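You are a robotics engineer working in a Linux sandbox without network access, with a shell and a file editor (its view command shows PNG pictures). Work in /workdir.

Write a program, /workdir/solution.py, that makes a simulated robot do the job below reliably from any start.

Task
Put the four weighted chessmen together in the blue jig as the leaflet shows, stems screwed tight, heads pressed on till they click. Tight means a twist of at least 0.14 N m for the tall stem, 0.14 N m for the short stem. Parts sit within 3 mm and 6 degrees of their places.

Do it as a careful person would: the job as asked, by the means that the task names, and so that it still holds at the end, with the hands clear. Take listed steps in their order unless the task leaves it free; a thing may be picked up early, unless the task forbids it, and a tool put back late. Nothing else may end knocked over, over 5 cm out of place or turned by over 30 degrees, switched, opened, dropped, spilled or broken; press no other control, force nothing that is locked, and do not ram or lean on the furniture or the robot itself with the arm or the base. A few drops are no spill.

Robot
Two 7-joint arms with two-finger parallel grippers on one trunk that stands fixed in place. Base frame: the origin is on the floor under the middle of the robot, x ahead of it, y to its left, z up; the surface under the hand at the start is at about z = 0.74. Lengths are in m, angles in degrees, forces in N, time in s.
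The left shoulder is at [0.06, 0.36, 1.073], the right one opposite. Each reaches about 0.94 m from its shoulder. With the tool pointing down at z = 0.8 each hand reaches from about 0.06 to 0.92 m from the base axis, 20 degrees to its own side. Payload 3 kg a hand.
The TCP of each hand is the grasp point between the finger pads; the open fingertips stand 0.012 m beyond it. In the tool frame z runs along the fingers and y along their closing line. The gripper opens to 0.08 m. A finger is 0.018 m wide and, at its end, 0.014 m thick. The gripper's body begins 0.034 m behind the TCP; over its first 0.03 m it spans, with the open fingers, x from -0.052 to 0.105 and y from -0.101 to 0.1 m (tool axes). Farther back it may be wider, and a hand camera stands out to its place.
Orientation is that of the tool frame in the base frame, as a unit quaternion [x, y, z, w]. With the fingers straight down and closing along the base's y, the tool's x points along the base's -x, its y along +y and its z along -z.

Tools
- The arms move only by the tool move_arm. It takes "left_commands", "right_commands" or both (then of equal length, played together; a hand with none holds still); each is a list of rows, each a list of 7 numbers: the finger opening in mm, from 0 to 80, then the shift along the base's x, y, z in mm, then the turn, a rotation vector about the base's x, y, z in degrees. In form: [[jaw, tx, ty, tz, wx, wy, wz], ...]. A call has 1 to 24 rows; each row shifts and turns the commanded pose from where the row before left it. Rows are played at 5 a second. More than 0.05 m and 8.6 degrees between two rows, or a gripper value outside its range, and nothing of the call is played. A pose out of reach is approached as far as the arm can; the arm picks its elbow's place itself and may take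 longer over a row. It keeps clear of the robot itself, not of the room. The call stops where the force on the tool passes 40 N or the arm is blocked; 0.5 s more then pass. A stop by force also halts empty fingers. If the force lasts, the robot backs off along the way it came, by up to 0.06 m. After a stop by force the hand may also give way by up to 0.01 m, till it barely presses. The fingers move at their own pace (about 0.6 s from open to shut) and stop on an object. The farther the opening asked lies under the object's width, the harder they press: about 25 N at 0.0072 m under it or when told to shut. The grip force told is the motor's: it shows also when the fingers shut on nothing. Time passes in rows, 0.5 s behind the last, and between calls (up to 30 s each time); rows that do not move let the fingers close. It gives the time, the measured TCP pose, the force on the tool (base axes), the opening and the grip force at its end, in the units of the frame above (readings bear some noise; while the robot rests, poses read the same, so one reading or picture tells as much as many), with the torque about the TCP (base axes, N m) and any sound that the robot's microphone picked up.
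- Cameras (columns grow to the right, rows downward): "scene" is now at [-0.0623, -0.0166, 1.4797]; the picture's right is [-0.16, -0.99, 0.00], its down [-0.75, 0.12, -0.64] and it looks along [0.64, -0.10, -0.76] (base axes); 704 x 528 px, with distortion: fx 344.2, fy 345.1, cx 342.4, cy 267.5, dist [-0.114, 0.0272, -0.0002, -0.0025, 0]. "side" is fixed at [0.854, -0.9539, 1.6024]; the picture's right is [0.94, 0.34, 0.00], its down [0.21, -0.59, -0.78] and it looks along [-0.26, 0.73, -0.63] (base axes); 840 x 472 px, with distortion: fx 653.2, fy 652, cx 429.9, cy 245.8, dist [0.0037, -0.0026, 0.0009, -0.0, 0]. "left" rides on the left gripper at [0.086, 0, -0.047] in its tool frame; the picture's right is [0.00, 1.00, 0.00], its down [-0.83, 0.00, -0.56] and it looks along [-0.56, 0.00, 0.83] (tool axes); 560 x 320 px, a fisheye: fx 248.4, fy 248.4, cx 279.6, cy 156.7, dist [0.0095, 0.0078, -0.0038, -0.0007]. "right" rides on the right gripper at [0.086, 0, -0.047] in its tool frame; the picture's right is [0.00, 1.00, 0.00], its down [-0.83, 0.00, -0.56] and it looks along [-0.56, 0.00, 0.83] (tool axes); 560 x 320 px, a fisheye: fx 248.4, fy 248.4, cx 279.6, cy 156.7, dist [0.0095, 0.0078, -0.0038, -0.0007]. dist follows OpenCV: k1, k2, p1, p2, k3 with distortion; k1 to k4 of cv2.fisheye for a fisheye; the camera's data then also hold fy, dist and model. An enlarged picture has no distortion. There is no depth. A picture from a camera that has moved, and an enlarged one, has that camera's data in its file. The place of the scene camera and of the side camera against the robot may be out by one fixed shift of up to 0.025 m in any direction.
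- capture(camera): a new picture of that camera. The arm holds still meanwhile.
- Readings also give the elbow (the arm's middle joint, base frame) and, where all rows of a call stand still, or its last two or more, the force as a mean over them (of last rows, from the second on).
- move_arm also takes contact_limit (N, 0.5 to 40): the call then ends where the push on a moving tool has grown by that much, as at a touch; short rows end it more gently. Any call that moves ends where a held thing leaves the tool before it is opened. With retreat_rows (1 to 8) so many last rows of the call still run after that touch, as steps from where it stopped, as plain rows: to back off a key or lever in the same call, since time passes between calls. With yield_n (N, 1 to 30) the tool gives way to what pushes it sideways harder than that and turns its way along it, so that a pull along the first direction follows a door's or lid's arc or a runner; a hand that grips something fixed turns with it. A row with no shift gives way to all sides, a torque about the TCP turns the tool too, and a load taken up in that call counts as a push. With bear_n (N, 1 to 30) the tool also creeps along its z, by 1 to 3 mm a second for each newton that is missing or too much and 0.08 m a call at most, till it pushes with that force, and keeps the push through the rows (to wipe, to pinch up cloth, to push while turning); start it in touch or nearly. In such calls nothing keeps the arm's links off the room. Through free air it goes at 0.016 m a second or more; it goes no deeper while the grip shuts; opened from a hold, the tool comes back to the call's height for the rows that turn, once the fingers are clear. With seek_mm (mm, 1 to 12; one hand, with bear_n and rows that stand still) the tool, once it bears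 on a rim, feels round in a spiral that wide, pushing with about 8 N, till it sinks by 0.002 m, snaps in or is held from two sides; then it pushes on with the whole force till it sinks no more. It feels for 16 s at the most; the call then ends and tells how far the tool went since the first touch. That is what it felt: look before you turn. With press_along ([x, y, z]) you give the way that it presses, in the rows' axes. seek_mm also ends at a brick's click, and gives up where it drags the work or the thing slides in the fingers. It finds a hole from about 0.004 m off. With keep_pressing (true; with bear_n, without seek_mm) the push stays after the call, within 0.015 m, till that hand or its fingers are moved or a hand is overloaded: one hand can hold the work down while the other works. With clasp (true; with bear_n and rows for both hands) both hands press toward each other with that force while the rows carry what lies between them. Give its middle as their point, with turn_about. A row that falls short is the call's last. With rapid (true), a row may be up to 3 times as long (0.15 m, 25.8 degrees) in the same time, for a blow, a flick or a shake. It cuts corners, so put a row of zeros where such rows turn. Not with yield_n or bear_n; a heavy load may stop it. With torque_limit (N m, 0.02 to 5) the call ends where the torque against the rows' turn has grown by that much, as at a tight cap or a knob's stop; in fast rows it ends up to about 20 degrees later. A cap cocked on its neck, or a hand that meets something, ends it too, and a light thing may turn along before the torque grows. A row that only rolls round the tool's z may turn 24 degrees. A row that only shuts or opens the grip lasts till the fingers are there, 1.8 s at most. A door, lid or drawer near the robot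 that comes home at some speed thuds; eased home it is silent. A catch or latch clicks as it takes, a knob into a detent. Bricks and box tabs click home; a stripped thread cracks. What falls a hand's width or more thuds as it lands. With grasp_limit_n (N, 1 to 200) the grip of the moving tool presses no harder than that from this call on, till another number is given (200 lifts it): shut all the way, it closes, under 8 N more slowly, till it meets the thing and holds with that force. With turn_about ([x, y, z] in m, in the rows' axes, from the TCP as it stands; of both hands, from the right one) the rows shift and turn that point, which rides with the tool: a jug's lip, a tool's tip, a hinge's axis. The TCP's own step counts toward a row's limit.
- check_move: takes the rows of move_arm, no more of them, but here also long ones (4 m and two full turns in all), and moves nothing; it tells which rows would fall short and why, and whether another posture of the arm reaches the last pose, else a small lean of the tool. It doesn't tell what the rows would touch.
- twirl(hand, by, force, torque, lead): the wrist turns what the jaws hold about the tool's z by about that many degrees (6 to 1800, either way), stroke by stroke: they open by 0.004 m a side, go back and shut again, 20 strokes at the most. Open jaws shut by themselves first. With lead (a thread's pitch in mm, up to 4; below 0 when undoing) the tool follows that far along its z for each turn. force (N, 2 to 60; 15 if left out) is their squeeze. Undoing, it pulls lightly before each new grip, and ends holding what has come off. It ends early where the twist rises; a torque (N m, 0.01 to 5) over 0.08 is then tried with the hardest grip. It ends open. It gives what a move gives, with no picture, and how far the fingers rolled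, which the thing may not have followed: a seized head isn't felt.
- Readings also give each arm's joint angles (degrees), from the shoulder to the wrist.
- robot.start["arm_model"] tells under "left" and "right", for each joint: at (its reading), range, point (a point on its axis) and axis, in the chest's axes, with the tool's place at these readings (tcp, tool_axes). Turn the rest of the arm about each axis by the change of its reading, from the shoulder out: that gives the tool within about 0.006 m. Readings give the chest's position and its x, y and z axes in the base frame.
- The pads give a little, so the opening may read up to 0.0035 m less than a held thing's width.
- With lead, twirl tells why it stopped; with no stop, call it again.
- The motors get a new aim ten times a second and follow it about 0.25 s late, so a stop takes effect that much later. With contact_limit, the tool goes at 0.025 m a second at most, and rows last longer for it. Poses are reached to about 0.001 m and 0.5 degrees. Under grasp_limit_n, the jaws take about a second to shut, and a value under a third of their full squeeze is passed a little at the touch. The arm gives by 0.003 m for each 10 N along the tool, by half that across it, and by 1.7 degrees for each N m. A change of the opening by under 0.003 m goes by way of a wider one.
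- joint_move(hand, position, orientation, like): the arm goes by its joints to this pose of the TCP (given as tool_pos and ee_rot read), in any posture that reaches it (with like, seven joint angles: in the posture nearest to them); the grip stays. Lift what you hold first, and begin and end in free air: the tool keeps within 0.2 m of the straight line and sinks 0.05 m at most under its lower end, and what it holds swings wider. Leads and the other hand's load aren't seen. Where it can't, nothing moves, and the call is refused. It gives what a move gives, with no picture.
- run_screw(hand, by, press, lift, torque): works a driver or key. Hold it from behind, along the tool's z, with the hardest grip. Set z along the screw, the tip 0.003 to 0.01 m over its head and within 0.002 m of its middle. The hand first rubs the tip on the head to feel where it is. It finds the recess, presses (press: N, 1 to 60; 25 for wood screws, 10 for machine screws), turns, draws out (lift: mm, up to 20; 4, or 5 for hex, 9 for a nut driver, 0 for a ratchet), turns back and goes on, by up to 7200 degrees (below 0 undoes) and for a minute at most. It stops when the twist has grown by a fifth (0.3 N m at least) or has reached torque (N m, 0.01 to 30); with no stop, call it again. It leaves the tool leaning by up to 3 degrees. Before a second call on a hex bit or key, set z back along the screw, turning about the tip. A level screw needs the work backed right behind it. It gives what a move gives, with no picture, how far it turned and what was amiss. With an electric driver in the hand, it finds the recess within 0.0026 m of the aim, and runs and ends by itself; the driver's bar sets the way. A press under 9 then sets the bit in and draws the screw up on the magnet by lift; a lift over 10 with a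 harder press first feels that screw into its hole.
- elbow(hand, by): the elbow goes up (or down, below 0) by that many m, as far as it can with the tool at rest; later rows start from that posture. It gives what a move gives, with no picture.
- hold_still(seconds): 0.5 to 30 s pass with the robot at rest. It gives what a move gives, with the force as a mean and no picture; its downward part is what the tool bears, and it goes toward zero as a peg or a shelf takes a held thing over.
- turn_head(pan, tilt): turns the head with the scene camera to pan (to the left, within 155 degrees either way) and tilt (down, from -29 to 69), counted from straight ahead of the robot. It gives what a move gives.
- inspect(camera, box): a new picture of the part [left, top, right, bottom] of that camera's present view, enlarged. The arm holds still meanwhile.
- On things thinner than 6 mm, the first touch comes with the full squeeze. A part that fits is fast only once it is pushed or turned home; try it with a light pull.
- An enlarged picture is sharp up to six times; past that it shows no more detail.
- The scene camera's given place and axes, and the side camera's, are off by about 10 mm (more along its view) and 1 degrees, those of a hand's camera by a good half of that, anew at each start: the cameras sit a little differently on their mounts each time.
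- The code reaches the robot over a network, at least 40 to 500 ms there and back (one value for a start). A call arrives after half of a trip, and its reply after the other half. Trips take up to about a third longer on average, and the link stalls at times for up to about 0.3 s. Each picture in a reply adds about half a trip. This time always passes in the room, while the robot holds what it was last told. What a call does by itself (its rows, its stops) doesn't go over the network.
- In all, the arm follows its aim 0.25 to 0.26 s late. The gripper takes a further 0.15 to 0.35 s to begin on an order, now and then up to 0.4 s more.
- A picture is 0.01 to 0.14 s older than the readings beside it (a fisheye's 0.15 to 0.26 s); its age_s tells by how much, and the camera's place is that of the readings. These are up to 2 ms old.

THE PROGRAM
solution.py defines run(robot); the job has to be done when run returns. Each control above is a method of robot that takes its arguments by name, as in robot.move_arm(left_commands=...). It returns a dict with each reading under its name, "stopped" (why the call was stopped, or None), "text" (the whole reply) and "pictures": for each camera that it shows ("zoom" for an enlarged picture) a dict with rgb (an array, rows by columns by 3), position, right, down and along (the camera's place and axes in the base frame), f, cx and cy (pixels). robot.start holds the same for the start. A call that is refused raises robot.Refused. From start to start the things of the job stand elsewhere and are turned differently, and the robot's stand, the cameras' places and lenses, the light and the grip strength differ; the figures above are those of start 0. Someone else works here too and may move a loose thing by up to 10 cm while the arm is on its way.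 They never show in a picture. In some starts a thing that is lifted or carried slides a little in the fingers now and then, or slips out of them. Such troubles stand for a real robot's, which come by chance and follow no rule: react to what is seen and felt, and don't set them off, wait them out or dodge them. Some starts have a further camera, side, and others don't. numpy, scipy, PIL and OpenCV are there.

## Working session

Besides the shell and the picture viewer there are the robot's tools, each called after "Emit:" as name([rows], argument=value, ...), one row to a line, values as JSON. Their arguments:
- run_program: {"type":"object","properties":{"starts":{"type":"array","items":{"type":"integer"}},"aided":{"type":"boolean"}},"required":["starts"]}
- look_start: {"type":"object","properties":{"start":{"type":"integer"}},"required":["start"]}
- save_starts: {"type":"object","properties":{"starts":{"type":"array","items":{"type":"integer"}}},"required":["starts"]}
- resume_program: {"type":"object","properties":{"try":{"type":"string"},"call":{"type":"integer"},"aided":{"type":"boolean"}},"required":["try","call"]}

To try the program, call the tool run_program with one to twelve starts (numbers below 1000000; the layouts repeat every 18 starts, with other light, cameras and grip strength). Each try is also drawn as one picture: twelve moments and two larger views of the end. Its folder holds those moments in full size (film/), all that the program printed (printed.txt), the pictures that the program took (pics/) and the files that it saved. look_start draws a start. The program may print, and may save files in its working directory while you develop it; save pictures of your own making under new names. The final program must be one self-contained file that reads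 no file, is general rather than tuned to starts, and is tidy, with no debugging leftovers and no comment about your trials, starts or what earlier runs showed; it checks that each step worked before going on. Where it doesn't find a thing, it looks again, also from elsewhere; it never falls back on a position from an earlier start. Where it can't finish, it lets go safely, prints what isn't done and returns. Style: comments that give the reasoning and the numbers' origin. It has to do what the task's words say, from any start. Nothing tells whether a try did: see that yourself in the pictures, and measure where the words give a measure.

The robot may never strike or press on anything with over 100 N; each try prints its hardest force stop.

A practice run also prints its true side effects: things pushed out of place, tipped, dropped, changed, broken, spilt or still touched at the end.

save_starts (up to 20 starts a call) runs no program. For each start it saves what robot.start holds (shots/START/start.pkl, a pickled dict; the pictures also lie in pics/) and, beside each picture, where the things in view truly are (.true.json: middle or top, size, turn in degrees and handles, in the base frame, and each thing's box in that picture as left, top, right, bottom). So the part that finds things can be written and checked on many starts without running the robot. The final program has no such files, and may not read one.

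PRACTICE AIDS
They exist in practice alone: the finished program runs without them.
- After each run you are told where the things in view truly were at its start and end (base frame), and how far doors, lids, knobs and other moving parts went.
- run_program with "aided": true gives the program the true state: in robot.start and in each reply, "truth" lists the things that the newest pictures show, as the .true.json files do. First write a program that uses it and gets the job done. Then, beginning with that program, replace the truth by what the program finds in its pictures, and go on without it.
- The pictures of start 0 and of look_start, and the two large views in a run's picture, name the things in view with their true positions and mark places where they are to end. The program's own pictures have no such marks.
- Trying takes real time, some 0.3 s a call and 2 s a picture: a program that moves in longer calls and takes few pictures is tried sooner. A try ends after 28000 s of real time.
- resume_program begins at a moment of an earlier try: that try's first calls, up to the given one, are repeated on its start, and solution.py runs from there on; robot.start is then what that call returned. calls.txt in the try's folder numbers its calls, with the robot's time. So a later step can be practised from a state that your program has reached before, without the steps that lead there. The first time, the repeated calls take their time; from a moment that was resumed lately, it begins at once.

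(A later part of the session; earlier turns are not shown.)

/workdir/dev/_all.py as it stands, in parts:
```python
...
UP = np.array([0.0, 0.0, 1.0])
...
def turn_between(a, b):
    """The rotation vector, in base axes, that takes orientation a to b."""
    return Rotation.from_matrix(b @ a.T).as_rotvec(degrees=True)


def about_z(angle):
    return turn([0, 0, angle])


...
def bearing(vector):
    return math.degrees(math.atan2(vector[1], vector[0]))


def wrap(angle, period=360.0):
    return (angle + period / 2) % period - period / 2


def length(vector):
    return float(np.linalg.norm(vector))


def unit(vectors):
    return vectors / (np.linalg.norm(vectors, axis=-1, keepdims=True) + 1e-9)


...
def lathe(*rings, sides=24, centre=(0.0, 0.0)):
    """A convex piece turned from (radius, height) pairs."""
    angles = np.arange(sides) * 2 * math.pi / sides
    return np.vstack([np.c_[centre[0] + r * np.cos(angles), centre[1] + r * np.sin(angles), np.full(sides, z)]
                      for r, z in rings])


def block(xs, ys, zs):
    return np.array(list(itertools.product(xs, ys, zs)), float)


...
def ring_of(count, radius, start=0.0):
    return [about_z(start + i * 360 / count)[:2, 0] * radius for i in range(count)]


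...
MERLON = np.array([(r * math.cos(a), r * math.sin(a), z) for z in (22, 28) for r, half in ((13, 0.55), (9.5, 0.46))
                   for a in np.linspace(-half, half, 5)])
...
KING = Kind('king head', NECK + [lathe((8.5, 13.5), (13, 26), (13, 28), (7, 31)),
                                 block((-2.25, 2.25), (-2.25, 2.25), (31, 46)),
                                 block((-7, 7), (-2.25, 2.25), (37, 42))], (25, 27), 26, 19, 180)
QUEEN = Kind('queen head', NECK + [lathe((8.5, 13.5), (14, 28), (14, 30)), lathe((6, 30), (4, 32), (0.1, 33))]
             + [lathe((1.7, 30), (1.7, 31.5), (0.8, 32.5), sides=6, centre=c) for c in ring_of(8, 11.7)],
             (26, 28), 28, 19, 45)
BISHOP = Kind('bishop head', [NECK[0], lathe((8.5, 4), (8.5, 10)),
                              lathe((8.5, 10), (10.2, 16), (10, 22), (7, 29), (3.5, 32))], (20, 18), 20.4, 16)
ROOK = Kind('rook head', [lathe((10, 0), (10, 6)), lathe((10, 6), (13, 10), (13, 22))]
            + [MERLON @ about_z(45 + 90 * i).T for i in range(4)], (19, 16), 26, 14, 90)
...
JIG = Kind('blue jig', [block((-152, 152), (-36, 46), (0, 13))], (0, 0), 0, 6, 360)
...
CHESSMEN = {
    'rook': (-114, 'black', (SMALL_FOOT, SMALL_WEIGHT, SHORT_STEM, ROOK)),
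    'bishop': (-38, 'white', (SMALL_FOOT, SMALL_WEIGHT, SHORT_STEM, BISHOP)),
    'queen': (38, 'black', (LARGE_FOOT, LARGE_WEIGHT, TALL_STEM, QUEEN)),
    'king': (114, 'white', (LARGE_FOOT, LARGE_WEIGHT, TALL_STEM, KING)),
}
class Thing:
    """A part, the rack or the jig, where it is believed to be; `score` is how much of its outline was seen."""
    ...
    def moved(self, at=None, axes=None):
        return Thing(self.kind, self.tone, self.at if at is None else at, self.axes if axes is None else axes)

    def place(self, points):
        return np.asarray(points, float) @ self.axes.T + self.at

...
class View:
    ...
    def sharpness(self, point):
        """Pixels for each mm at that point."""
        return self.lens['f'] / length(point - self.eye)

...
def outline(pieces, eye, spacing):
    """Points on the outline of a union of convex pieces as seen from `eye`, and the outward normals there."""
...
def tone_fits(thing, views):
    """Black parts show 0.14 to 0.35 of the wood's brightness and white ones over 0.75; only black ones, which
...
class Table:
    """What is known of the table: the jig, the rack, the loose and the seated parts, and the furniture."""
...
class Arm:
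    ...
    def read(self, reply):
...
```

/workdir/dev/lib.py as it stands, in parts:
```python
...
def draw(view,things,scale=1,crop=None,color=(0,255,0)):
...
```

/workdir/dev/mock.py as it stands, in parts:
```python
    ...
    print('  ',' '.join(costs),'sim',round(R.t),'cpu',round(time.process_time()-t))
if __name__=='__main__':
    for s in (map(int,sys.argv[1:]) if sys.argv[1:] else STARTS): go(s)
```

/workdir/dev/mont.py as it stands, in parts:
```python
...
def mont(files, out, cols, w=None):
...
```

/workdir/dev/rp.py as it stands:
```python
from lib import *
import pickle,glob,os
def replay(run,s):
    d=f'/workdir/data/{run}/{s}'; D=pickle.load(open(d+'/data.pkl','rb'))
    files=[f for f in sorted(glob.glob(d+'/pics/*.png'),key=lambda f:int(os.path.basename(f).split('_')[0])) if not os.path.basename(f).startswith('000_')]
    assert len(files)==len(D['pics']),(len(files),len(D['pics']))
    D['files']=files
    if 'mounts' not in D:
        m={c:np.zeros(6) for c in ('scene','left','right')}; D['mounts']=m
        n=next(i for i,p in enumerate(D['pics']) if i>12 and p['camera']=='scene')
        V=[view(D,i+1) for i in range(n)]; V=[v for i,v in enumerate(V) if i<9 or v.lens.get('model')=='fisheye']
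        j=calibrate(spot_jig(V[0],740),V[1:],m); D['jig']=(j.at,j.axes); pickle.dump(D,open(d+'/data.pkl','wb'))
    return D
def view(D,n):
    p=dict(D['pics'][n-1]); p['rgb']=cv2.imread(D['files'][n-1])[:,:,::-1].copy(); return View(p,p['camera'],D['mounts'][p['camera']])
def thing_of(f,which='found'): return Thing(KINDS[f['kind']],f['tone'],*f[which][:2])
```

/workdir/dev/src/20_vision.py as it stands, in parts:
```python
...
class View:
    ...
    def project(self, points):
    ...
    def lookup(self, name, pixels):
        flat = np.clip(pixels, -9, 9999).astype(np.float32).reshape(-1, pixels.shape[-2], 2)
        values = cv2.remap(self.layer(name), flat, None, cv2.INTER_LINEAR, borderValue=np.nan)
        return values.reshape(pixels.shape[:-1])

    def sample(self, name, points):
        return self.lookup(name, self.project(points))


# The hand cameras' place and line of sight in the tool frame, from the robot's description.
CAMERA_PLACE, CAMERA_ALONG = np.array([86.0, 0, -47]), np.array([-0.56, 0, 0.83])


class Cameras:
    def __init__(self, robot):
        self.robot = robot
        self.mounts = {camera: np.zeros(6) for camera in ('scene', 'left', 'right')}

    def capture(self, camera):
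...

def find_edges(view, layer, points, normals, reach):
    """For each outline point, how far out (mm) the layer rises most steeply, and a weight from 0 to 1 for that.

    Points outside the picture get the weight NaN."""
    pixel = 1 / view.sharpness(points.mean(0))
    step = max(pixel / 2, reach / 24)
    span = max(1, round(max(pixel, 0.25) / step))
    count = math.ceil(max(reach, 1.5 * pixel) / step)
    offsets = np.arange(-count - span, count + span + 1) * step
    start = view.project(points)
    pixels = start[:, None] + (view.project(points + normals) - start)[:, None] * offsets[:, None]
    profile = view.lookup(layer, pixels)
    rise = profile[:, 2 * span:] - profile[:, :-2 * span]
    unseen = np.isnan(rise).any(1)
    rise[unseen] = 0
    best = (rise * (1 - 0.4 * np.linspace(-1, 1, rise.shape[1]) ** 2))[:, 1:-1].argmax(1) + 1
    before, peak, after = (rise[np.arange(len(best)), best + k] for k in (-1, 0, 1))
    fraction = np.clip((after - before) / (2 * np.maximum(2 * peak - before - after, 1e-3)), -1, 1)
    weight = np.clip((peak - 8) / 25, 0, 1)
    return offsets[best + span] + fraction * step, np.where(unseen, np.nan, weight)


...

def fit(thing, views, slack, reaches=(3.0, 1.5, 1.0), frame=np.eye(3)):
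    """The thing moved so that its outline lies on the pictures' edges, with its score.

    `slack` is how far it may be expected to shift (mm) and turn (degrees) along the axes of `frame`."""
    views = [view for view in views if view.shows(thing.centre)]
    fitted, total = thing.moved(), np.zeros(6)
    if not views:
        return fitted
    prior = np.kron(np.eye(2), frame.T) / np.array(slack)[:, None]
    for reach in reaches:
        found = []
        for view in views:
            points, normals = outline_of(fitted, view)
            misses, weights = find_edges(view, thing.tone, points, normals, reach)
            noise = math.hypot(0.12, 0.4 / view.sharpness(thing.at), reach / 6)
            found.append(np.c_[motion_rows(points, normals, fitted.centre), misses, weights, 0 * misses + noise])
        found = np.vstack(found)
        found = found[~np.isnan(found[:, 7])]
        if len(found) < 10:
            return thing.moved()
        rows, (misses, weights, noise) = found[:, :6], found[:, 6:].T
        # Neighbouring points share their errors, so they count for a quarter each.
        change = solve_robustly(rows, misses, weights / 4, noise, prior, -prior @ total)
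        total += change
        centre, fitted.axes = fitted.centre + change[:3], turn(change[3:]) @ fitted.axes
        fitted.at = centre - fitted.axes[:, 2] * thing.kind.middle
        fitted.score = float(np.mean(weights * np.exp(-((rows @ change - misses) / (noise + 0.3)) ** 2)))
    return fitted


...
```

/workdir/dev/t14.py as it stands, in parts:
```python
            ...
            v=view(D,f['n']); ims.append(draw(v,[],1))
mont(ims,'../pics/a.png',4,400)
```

View /workdir/pics/a.png

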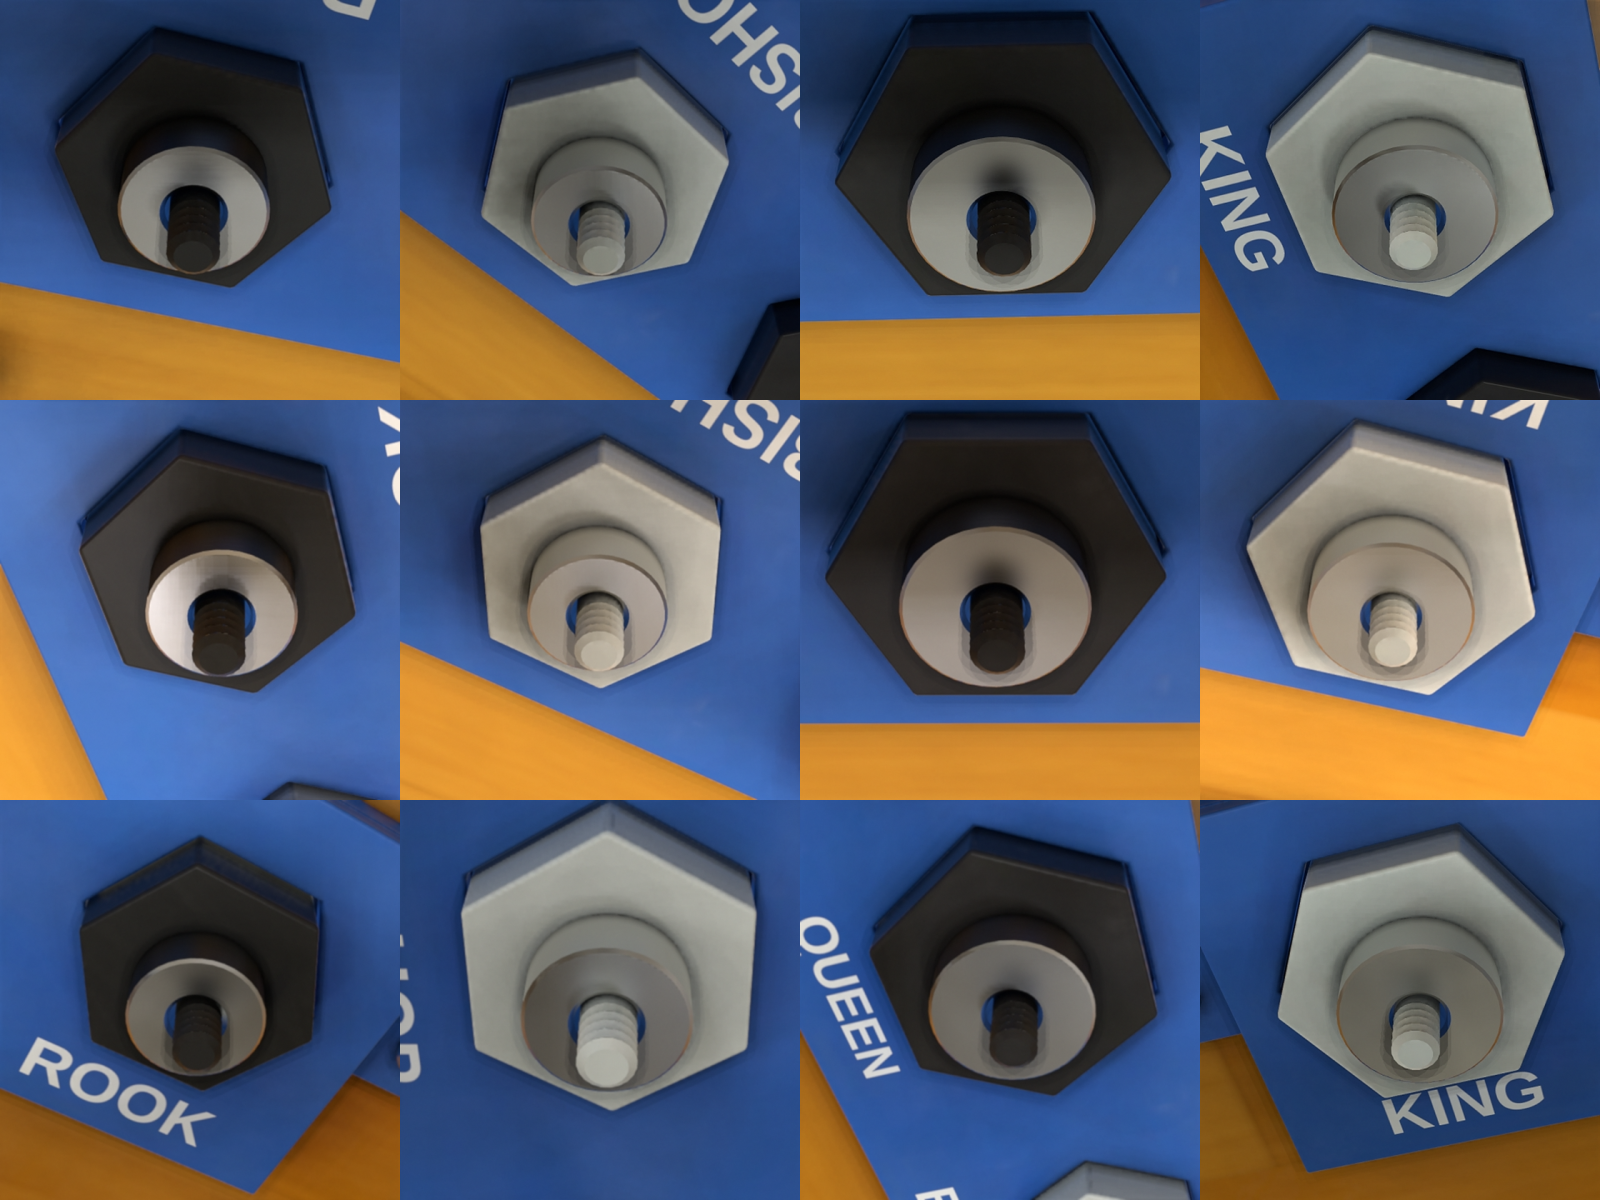

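```bash
cd /workdir/dev; python3 - <<'EOF'
import re
p='src/20_vision.py'; s=open(p).read()
s=s.replace('''    def sample(self, name, points):
        return self.lookup(name, self.project(points))
''','''    def sample(self, name, points):
        return self.lookup(name, self.project(points))

    def contrast(self, tone, inside, outside, greys):
        """The rise from pixels inside a thing of that tone to pixels outside it. With `greys`, the thing may be
        seen against the rack or another part, where any step in brightness counts."""
        rise = self.lookup(tone, outside) - self.lookup(tone, inside)
        if greys:
            light = self.lookup('black', outside)
            grey = self.lookup('steel', outside) < 0.4 * light + 10
            rise = np.maximum(rise, 1.5 * grey * abs(light - self.lookup('black', inside)))
        return rise
''')
s=s.replace('def find_edges(view, layer, points, normals, reach):','def find_edges(view, tone, points, normals, reach, greys=False):')
s=s.replace('how far out (mm) the layer rises most steeply','how far out (mm) the contrast is strongest')
s=s.replace('''    profile = view.lookup(layer, pixels)
    rise = profile[:, 2 * span:] - profile[:, :-2 * span]
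''','''    rise = view.contrast(tone, pixels[:, :-2 * span], pixels[:, 2 * span:], greys)
''')
s=s.replace('def fit(thing, views, slack, reaches=(3.0, 1.5, 1.0), frame=np.eye(3)):','def fit(thing, views, slack, reaches=(3.0, 1.5, 1.0), frame=np.eye(3), greys=False):')
s=s.replace('misses, weights = find_edges(view, thing.tone, points, normals, reach)','misses, weights = find_edges(view, thing.tone, points, normals, reach, greys)')
open(p,'w').write(s)
EOF
cat > t15.py <<'EOF'
from rp import *
np.set_printoptions(suppress=True,precision=1,linewidth=200,floatmode='fixed',sign=' ')
ims=[]
for s in (0,8,10,15):
    D=replay('013',s); off=0
    for f in D['fits']:
        if f['truth'] is None: continue
        true=np.array(f['truth']['centre'])*1000; mid=lambda th: th.place(UP*th.kind.height/2)
        if f['tag']=='in hand':
            v=view(D,f['n']); g=thing_of(f,'guess'); ax=f['tool'][1]; out=[]
            for greys in (False,True):
                t=fit(g,[v],[3,0.2,3,0.3,5,0.3],(4,2,1,1),ax,greys); out+=['|',round(t.score,2),(true-mid(t))@ax,round(float((turn_between(g.axes,t.axes)@ax)[1]),1)]
            if s in (10,15): print(s,str(g).ljust(20),(true-mid(g))@ax,f['truth']['tilt'],*out)
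            if s==10: ims.append(draw(v,[t],1))
mont(ims,'../pics/a.png',5,360)
EOF
OMP_NUM_THREADS=1 python3 t15.py
```

```text
10 white king head      [ 0.7  0.1  0.9] 1 | 0.33 [ 2.4 -0.4  0.4] 2.4 | 0.47 [ 1.7 -0.5  0.6] 1.8
10 black small foot     [ 2.3  0.3  0.9] 0 | 0.69 [ 2.4  0.5  0.5] 0.7 | 0.73 [ 2.4  0.5  0.6] 0.7
10 black small foot     [ 0.3 -0.8  0.5] 0 | 0.62 [ 1.7 -0.3  0.5] 0.5 | 0.72 [ 1.9 -0.2  0.4] 0.7
10 white small foot     [ 1.9  0.7 -0.2] 0 | 0.63 [ 0.9  0.8  0.4] 0.5 | 0.95 [ 1.2  0.8  0.2] 0.2
10 black large foot     [ 0.4  0.5  0.5] 0 | 0.67 [ 1.6  0.6  0.4] 0.8 | 0.74 [ 1.8  0.6  0.3] 0.7
10 white large foot     [ 0.6 -0.5  3.4] 1 | 0.65 [ 0.5 -0.2  0.8] -0.4 | 0.87 [ 1.1 -0.1  0.4] -0.7
10 white large foot     [ 0.8  0.2  4.4] 0 | 0.82 [ 1.0  0.8  0.8] -0.6 | 0.89 [ 1.1  0.8  0.7] -0.7
10 white large foot     [ 1.0 -0.4 -0.3] 0 | 0.62 [ 0.9 -0.0  0.4] 0.1 | 0.9 [ 1.4  0.0  0.1] -0.1
10 steel small weight   [ 1.1 -0.1  0.9] 0 | 0.66 [ 1.1 -0.1  0.8] -0.9 | 0.76 [ 1.2 -0.1  0.7] -1.1
10 steel small weight   [ 0.5  0.0  0.6] 0 | 0.35 [ 0.3  0.0  1.3] -2.3 | 0.67 [ 2.3  0.1 -0.1] -1.9
10 steel large weight   [-0.0 -0.0  0.8] 0 | 0.77 [ 0.1 -0.1  0.0] -1.0 | 0.89 [ 0.2 -0.1  0.0] -1.0
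10 steel large weight   [ 0.4  0.1  0.3] 0 | 0.51 [-0.6  0.2  1.7] -0.3 | 0.71 [ 0.9  0.2  1.3] 1.1
10 steel large weight   [ 0.7  0.2  0.0] 0 | 0.7 [ 1.8  0.1  0.3] -0.8 | 0.82 [ 4.0  0.2 -0.7] 0.1
10 black short stem     [ 0.6 -0.0 -0.1] 0 | 0.47 [ 2.2 -0.7 -0.2] 1.9 | 0.6 [ 1.4 -0.8 -0.0] 0.2
10 white short stem     [ 0.2 -0.5  0.8] 0 | 0.32 [ 2.2 -0.9  0.3] 1.5 | 0.62 [ 0.7 -1.1  0.8] -0.6
10 black tall stem      [-0.0  0.0  1.3] 0 | 0.52 [ 1.3 -0.7 -0.1] 0.4 | 0.62 [ 1.2 -0.8 -0.0] 0.3
10 white tall stem      [ 0.0  0.0  0.7] 0 | 0.53 [ 0.8 -0.6  0.5] -0.1 | 0.7 [ 0.7 -0.6  0.5] -0.2
10 black rook head      [ 0.4 -0.0  0.2] 0 | 0.62 [ 0.6  0.0  0.8] -0.3 | 0.64 [ 0.6  0.0  0.8] -0.5
10 white bishop head    [ 1.6  0.4  1.0] 0 | 0.39 [ 1.3  0.4  1.2] 0.3 | 0.7 [ 1.0  0.5  1.4] -0.6
10 black queen head     [ 0.6  0.3  0.3] 0 | 0.7 [ 0.7  0.3  1.0] 0.1 | 0.76 [ 0.6  0.3  1.0] -0.3
10 white king head      [ 0.4  0.1  0.3] 0 | 0.31 [-1.0 -0.1  0.6] -3.8 | 0.65 [-0.4 -0.1  0.9] -0.3
15 black small foot     [ 0.1  0.2  0.3] 1 | 0.76 [ 1.8  0.2 -0.1] 0.9 | 0.81 [ 1.7  0.2  0.0] 1.0
15 black small foot     [ 2.0  0.3  0.4] 0 | 0.28 [ 1.6  0.3  0.5] 1.8 | 0.44 [ 0.4  0.0  2.5] 5.4
15 white small foot     [ 1.7  0.3  0.4] 0 | 0.24 [-0.5  0.3  1.3] -1.1 | 0.43 [-1.7  0.0  3.2] 4.0
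15 black large foot     [ 0.8  0.3 -0.6] 0 | 0.72 [ 1.5  0.5 -0.1] 0.3 | 0.82 [ 1.7  0.5 -0.1] 0.2
15 white large foot     [-0.7 -0.2 -1.0] 0 | 0.69 [ 0.3 -0.2 -0.1] 1.0 | 0.93 [ 0.7 -0.2 -0.3] 1.1
15 steel small weight   [ 1.2 -0.1 -0.9] 0 | 0.49 [-0.2 -0.2  0.4] -0.4 | 0.75 [-0.0 -0.2  0.4] -0.3
15 steel small weight   [-0.4 -0.8  0.1] 0 | 0.42 [-1.1 -0.7  0.6] -0.4 | 0.65 [-1.1 -0.7  0.7] -0.4
15 steel large weight   [ 0.8 -0.4 -0.0] 1 | 0.62 [ 0.0 -0.3  0.6] -0.8 | 0.76 [ 1.5 -0.3 -0.1] -1.3
15 steel large weight   [ 0.2 -0.0  0.3] 0 | 0.59 [ 0.2 -0.1  0.0] -0.9 | 0.82 [ 2.4 -0.1 -1.2] -1.8
15 black short stem     [ 1.6 -0.1 -0.5] 0 | 0.55 [ 0.9 -0.4 -0.9] -2.2 | 0.66 [ 1.4 -0.5 -1.0] -1.5
15 white short stem     [ 1.6  0.6 -0.5] 1 | 0.35 [-0.8 -0.1  1.0] -3.9 | 0.61 [ 1.9 -0.2  0.1] -1.1
15 black tall stem      [ 1.6 -0.2 -0.5] 0 | 0.62 [ 1.9 -0.4 -1.0] 0.3 | 0.68 [ 2.1 -0.4 -1.1] 0.4
15 white tall stem      [ 1.3 -0.5 -0.1] 0 | 0.62 [ 0.8 -0.8 -0.4] -0.4 | 0.75 [ 0.9 -0.8 -0.5] -0.6
15 black rook head      [ 0.7 -0.4  0.0] 0 | 0.76 [ 0.9 -0.7 -0.0] -0.5 | 0.82 [ 0.6 -0.7  0.2] -0.2
15 black rook head      [ 1.3 -0.1  0.6] 0 | 0.24 [-2.3 -0.3  1.4] -0.6 | 0.36 [-0.7 -0.5  0.7] 1.2
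15 white bishop head    [ 2.3 -0.4 -0.5] 0 | 0.21 [ 4.4 -0.4  0.4] -1.8 | 0.62 [ 3.1 -0.6 -1.0] 1.4
15 black queen head     [ 1.7 -0.8 -0.4] 84 | 0.78 [ 1.4 -0.5  0.1] 2.1 | 0.88 [ 1.4 -0.5  0.1] 2.1
15 black queen head     [ 0.0 -0.4 -0.1] 0 | 0.79 [-1.2 -0.6  0.6] -0.3 | 0.86 [-1.1 -0.6  0.6] -0.4
15 black queen head     [-0.2 -0.5 -0.3] 0 | 0.57 [-0.6 -0.0  0.4] -0.0 | 0.62 [-0.6 -0.0  0.4] -0.5
15 white king head      [-0.3 -0.8 -0.4] 0 | 0.52 [-0.3 -0.3  0.4] 0.1 | 0.76 [-0.7 -0.2  0.5] -1.4
```

View /workdir/pics/a.png

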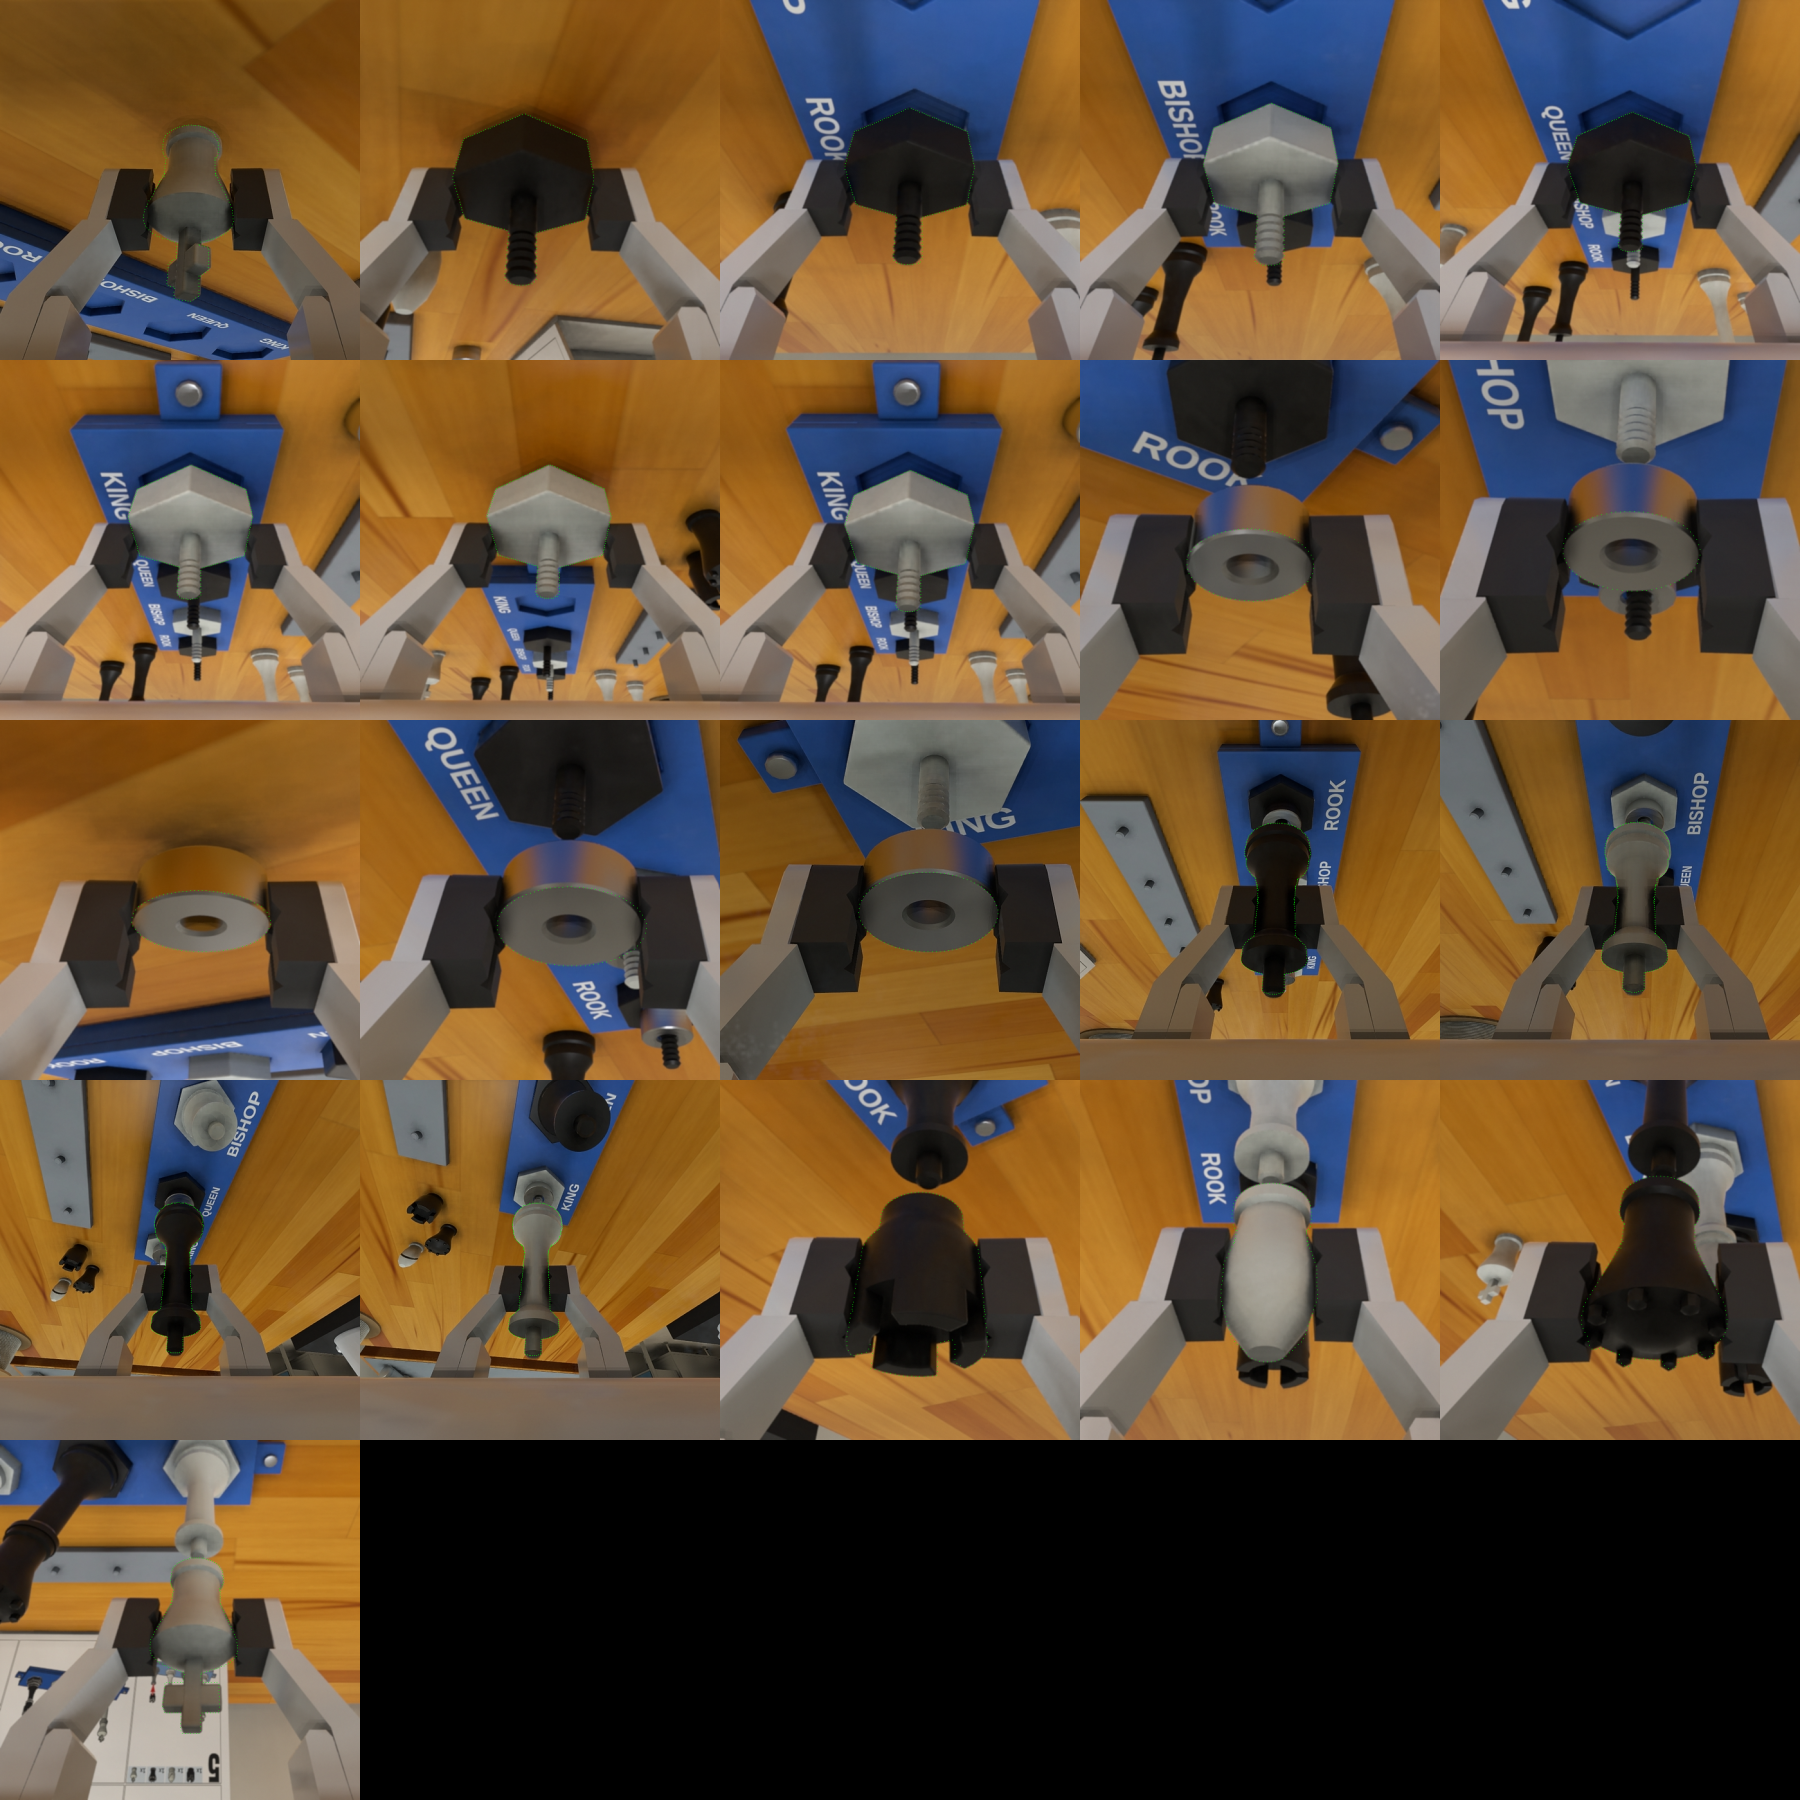

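```bash
cd /workdir/dev; cat > t16.py <<'EOF'
from rp import *
np.set_printoptions(suppress=True,precision=1,linewidth=200,floatmode='fixed',sign=' ')
def at_home(home,v,heights):
    return max((fit(home.moved(home.at+UP*h),[v],[0.5,0.5,2,0.3,0.3,5 if home.kind.role=='foot' else 0.1],(3,1.5,1),greys=True) for h in heights),key=lambda t:t.score)
H={'foot':(0,5),'weight':(0,20),'stem':(0,4,8),'head':(0,5)}
R={}
for s in (0,8,10,15):
    D=replay('013',s); W=Table(Thing(JIG,'blue',*D['jig']))
    for f in D['fits']:
        if f['tag']!='placed': continue
        v=view(D,f['n']); g=thing_of(f,'guess')
        name,stage=min(((n,k) for n in CHESSMEN for k in range(4) if CHESSMEN[n][2][k] is g.kind),key=lambda a:length(W.home(*a).at-g.at))
        home=W.home(name,stage); t=at_home(home,v,H[g.kind.role]); r=R.setdefault((stage,CHESSMEN[name][1]),[[],[]])
        r[0].append('%.2f/%+.1f%s'%(t.score,t.at[2]-home.at[2],'' if tone_fits(t,[v]) else '!'))
        if stage<3:
            nx=W.home(name,stage+1); t=at_home(nx,v,H[nx.kind.role]); R.setdefault((stage+1,CHESSMEN[name][1]),[[],[]])[1].append('%.2f/%+.1f%s'%(t.score,t.at[2]-nx.at[2],'' if tone_fits(t,[v]) else '!'))
for k in sorted(R): print(k,'\n  pos',*R[k][0],'\n  neg',*R[k][1])
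EOF
OMP_NUM_THREADS=1 python3 t16.py
```

```text
(0, 'black') 
  pos 0.66/-0.9 0.64/-0.9 0.57/-0.6 0.58/-0.3 0.63/-0.8 0.64/-0.1 0.57/-0.4 0.67/-1.0 
  neg
(0, 'white') 
  pos 0.64/-1.1 0.63/-0.5 0.64/+0.0 0.65/+0.0 0.65/+0.1 0.65/-0.5 0.63/+0.5 0.68/-0.1 
  neg
(1, 'black') 
  pos 0.93/-0.4 0.97/+0.7 0.94/+0.0 0.99/+0.5 1.00/+0.9 1.00/+0.4 0.97/+0.5 1.00/+0.2 
  neg 0.25/+1.7 0.21/+1.9 0.20/+1.7 0.19/+2.3 0.21/+1.8 0.20/+2.4 0.21/+2.7 0.21/+1.7
(1, 'white') 
  pos 0.57/+1.6 0.78/+0.8 0.66/+0.4 0.65/+0.9 0.67/+1.5 0.44/+0.6 0.54/+1.0 0.69/-0.1 
  neg 0.27/+1.2 0.20/+1.5 0.28/+2.6 0.21/+2.3 0.26/+3.1 0.20/+2.0 0.29/+3.1 0.18/+2.7
(2, 'black') 
  pos 0.59/-0.7 0.57/-1.1 0.61/-0.6 0.57/-0.6 0.57/-0.7 0.50/-0.5 0.63/-0.2 0.54/-0.7 
  neg 0.12/-0.3 0.14/+1.2 0.14/+0.3 0.14/+1.9 0.12/+8.5 0.11/-1.0 0.14/+1.3 0.13/+0.3
(2, 'white') 
  pos 0.78/-0.4 0.72/-0.4 0.86/+0.1 0.78/-0.2 0.79/-0.1 0.80/+0.1 0.90/+0.1 0.81/+0.0 
  neg 0.18/+11.1 0.15/+10.5 0.17/+10.2 0.19/+11.4 0.15/+11.7 0.20/+10.2 0.17/+10.0 0.20/+9.3
(3, 'black') 
  pos 0.74/+0.1 0.65/+1.1 0.76/+0.2 0.72/+0.5 0.63/+1.2 0.78/+0.9 0.64/+0.5 
  neg 0.20/+6.6! 0.12/-1.1! 0.16/-1.4! 0.18/+0.1! 0.26/-2.6! 0.11/+4.5! 0.32/-3.4! 0.18/-0.4!
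(3, 'white') 
  pos 0.71/+0.6 0.80/+0.6 0.61/+0.3 0.72/+0.7 0.60/+0.4 0.79/+0.9 
  neg 0.34/-1.0 0.18/-1.0! 0.33/-0.2 0.16/-0.4! 0.39/+0.3 0.19/+0.6! 0.39/+0.2 0.18/+0.4!
```

```bash
cd /workdir/dev; cat > t17.py <<'EOF'
from rp import *
ims=[]
for kind in ('king head','queen head','rook head','bishop head'):
  n=0
  for s in (0,10,15):
    D=replay('013',s)
    for f in D['fits']:
        if f['kind']==kind and f['tag'] in('placed','locate') and f['truth']['tilt']<5 and n<6:
            v=view(D,f['n']); t=thing_of(f); n+=1
            im=draw(v,[],1,crop=(t.place(UP*t.kind.height*.6),24)); 
            if t.tone=='black': im=np.clip(im.astype(float)*2.5,0,255).astype(np.uint8)
            ims.append(cv2.resize(im,(300,300)))
mont(ims,'../pics/a.png',6,300)
EOF
OMP_NUM_THREADS=1 python3 t17.py
```

```text
(no output)
```

View /workdir/pics/a.png

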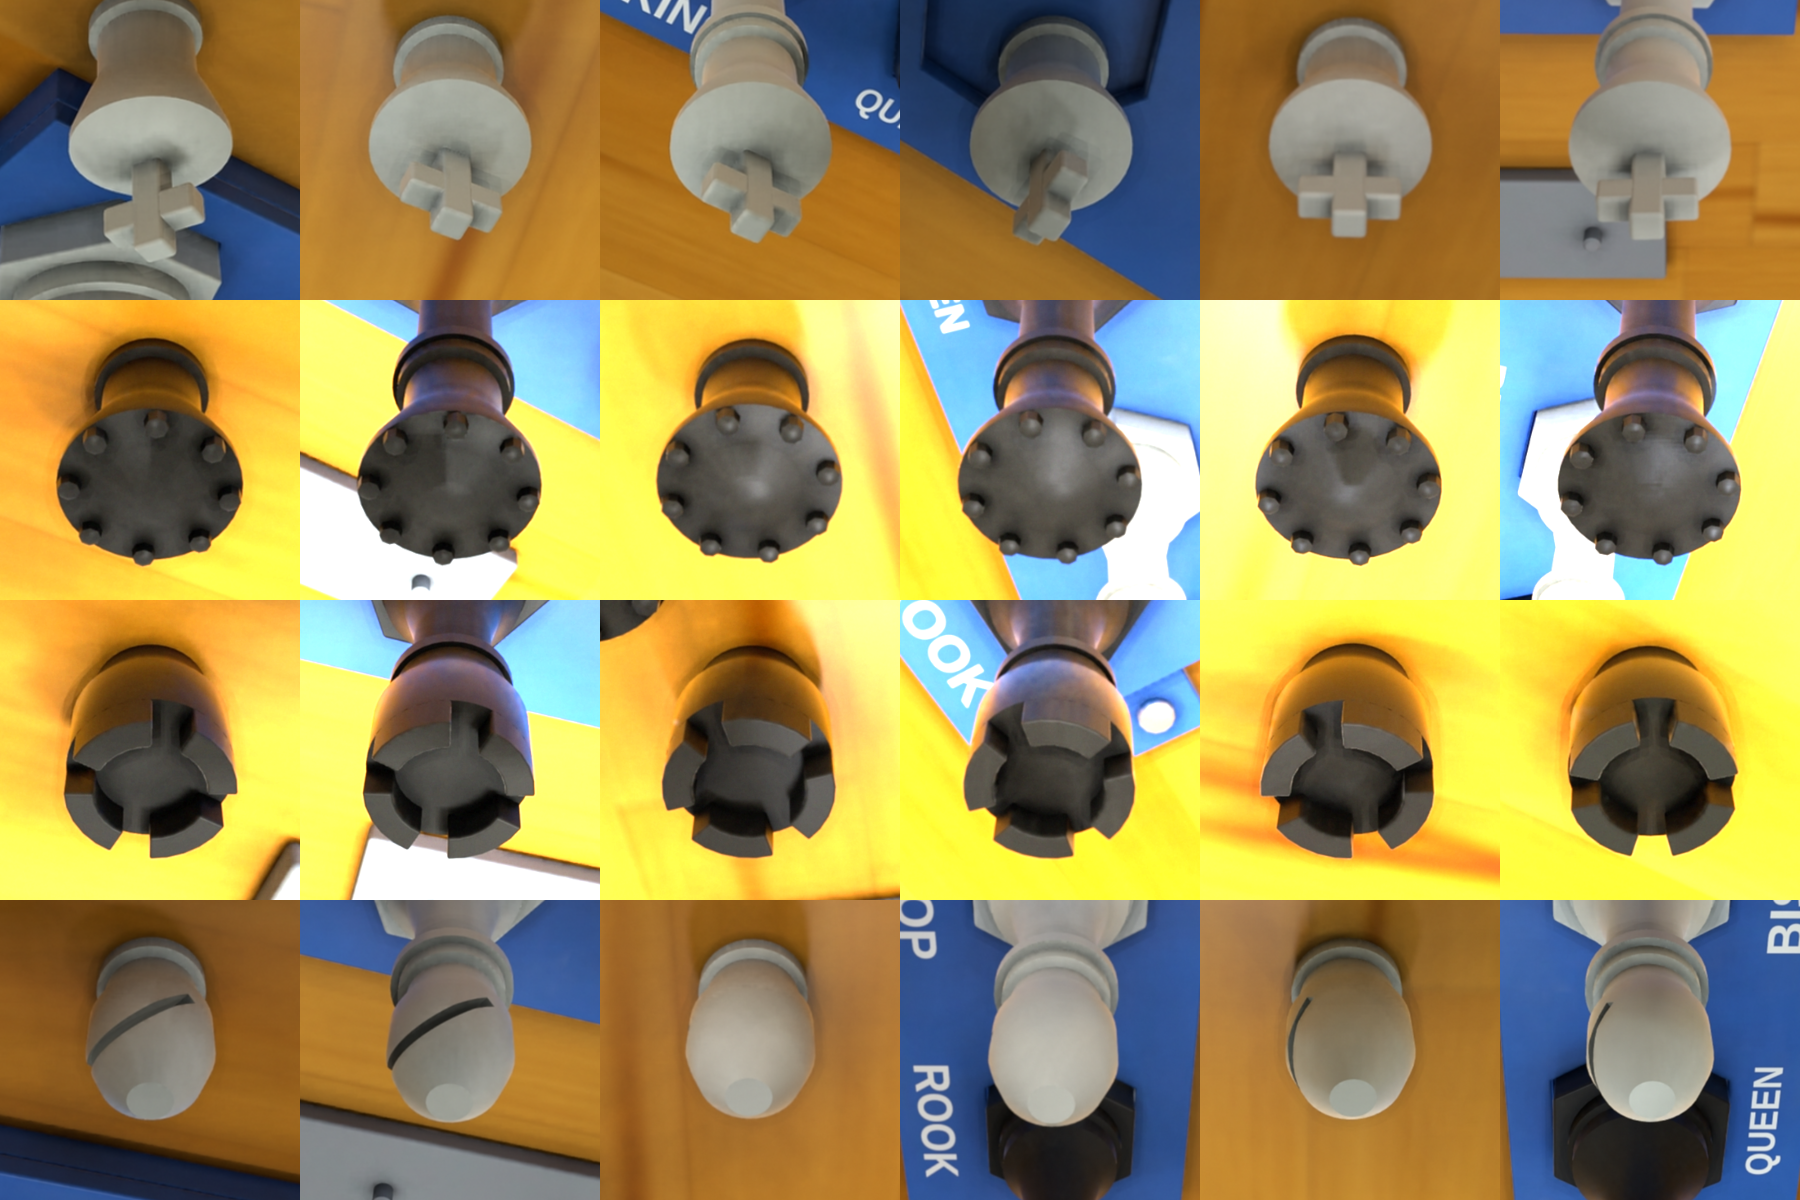

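```bash
cd /workdir/dev; cat > t18.py <<'EOF'
from rp import *
import time
def items():
    out=[]
    for s in (0,8,10,15):
        D=replay('013',s)
        for f in D['fits']:
            if f['kind'].endswith('head') and f['tag'] in('placed','locate') and f['truth']['tilt']<5:
                v=view(D,f['n']); t=thing_of(f); t=fit(t.moved(axes=about_z(t.yaw)),[v],[2,2,0.5,0.1,0.1,0.1],(1.5,1),greys=True); out.append((t,v,f['truth']['yaw']))
    return out
def slit(z0=17.2,slope=0.9,thick=1.7,end=87):
    a=np.radians(np.linspace(-end,end,30)); out=[]
    for dz in (-thick/2,thick/2):
        z=np.full(len(a),20.)
        for _ in range(8):
            r=np.interp(z,[10,16,22,29],[8.5,10.2,10,7]); z=z0+dz+slope*r*np.cos(a)
        out.append(np.c_[r*np.cos(a),r*np.sin(a),z])
    return out
CROSS=[block((-2.25,2.25),(-2.25,2.25),(31,46)),block((-7,7),(-2.25,2.25),(37,42))]
def marks(head,v,**k):
    if head.kind is BISHOP:
        lo,hi=slit(**k); P=head.place(np.vstack([lo,hi])); T=np.gradient(head.place(lo),axis=0); T=np.vstack([T,T]); N=unit(np.cross(T,P-v.eye))
        ok=(unit((P-head.at)*[1,1,0]+UP*3)*unit(v.eye-P)).sum(1)>0.15
        return P[ok],N[ok],len(P)
    if head.kind is KING: groups=[CROSS]
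    if head.kind is QUEEN: groups=[[lathe((k.get('r',1.7),k.get('z0',30)),(k.get('r',1.7),k.get('z1',32.5)),sides=8,centre=c)] for c in ring_of(8,k.get('R',11.7))]
    if head.kind is ROOK: groups=[[(MERLON@about_z(45+90*i).T)[10:]] for i in range(4)]
    o=[outline([head.place(p) for p in g],v.eye,0.8) for g in groups]; P=np.vstack([a for a,b in o]); return P,np.vstack([b for a,b in o]),len(P)
def score(head,v,yaw,**k):
    P,N,n=marks(head.moved(axes=about_z(yaw)),v,**k)
    if len(P)<3: return 0
    sh=np.array([(a,b,0) for a in(-.3,0,.3) for b in np.arange(-.9,1,.3)])@v.axes.T
    i,o=(v.sample('black',P+s*0.4*N+sh[:,None]) for s in(-1,1))
    return (np.nan_to_num(np.clip(abs(o-i)/(o+i+10)*6,0,1)).sum(1)/n).max()
if __name__=='__main__':
  ims=[]
  for t,v,y in sorted(items(),key=lambda a:a[0].kind.name):
    per=t.kind.period or 360; ys=np.arange(0,per,2.); t0=time.time(); S=np.array([score(t,v,a) for a in ys]); b=ys[S.argmax()]
    print(t,'err',round(wrap(b-y,per),1),'best %.2f median %.2f'%(S.max(),np.median(S)),'rival %.2f'%S[abs(wrap(ys-b,per))>12].max(),'facing',round(wrap(y-bearing(v.eye-t.at))),'%.1fs'%(time.time()-t0))
    im=v.lens['rgb'][:,:,::-1].copy()
    if t.tone=='black': im=np.clip(im*2.5,0,255).astype(np.uint8)
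    im=cv2.resize(im,None,fx=2,fy=2)
    for u in (v.project(marks(t.moved(axes=about_z(y)),v)[0])+.5)*2-.5: cv2.circle(im,(int(round(u[0])),int(round(u[1]))),1,(0,255,0),-1)
    c=v.project(t.place(UP*t.kind.height*.75))*2; h=int(17*2*v.sharpness(t.at)); ims.append(cv2.resize(cv2.getRectSubPix(im,(2*h,2*h),(float(c[0]),float(c[1]))),(260,260),interpolation=cv2.INTER_AREA))
  mont(ims,'../pics/a.png',7,260)
EOF
OMP_NUM_THREADS=1 python3 t18.py
```

```text
white bishop head err 2.0 best 0.72 median 0.12 rival 0.48 facing 47 0.1s
white bishop head err 3.0 best 0.73 median 0.19 rival 0.63 facing 49 0.1s
white bishop head err -159.0 best 0.12 median 0.06 rival 0.10 facing 164 0.1s
white bishop head err -158.0 best 0.25 median 0.10 rival 0.24 facing 162 0.1s
white bishop head err -3.0 best 0.35 median 0.14 rival 0.30 facing 120 0.2s
white bishop head err -13.0 best 0.37 median 0.18 rival 0.34 facing 122 0.1s
white king head err -2.0 best 0.67 median 0.41 rival 0.52 facing 116 0.1s
white king head err -3.0 best 0.37 median 0.27 rival 0.34 facing 64 0.1s
white king head err -4.0 best 0.49 median 0.31 rival 0.41 facing 59 0.1s
white king head err 0.0 best 0.45 median 0.30 rival 0.35 facing 151 0.1s
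white king head err -89.0 best 0.50 median 0.30 rival 0.37 facing -91 0.1s
white king head err 88.0 best 0.55 median 0.33 rival 0.46 facing -85 0.1s
white king head err 0.0 best 0.37 median 0.28 rival 0.33 facing -116 0.1s
white king head err 0.0 best 0.50 median 0.33 rival 0.37 facing -122 0.1s
black queen head err 0.0 best 0.85 median 0.51 rival 0.50 facing -49 0.1s
black queen head err 1.0 best 0.82 median 0.49 rival 0.49 facing -48 0.1s
black queen head err -1.0 best 0.78 median 0.47 rival 0.48 facing -164 0.1s
black queen head err 0.0 best 0.75 median 0.50 rival 0.50 facing -165 0.1s
black queen head err 0.0 best 0.77 median 0.46 rival 0.46 facing 145 0.1s
black queen head err -1.0 best 0.78 median 0.50 rival 0.49 facing 148 0.1s
black rook head err 0.0 best 0.80 median 0.62 rival 0.67 facing 75 0.1s
black rook head err 1.0 best 0.79 median 0.62 rival 0.66 facing 75 0.1s
black rook head err -1.0 best 0.77 median 0.61 rival 0.65 facing 59 0.1s
black rook head err 1.0 best 0.76 median 0.60 rival 0.65 facing 61 0.1s
black rook head err 1.0 best 0.77 median 0.60 rival 0.65 facing -147 0.1s
black rook head err -1.0 best 0.78 median 0.62 rival 0.65 facing -146 0.1s
black rook head err 0.0 best 0.80 median 0.63 rival 0.67 facing 111 0.1s
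black rook head err -1.0 best 0.79 median 0.62 rival 0.70 facing 86 0.1s
black rook head err 0.0 best 0.81 median 0.59 rival 0.66 facing 87 0.1s
```

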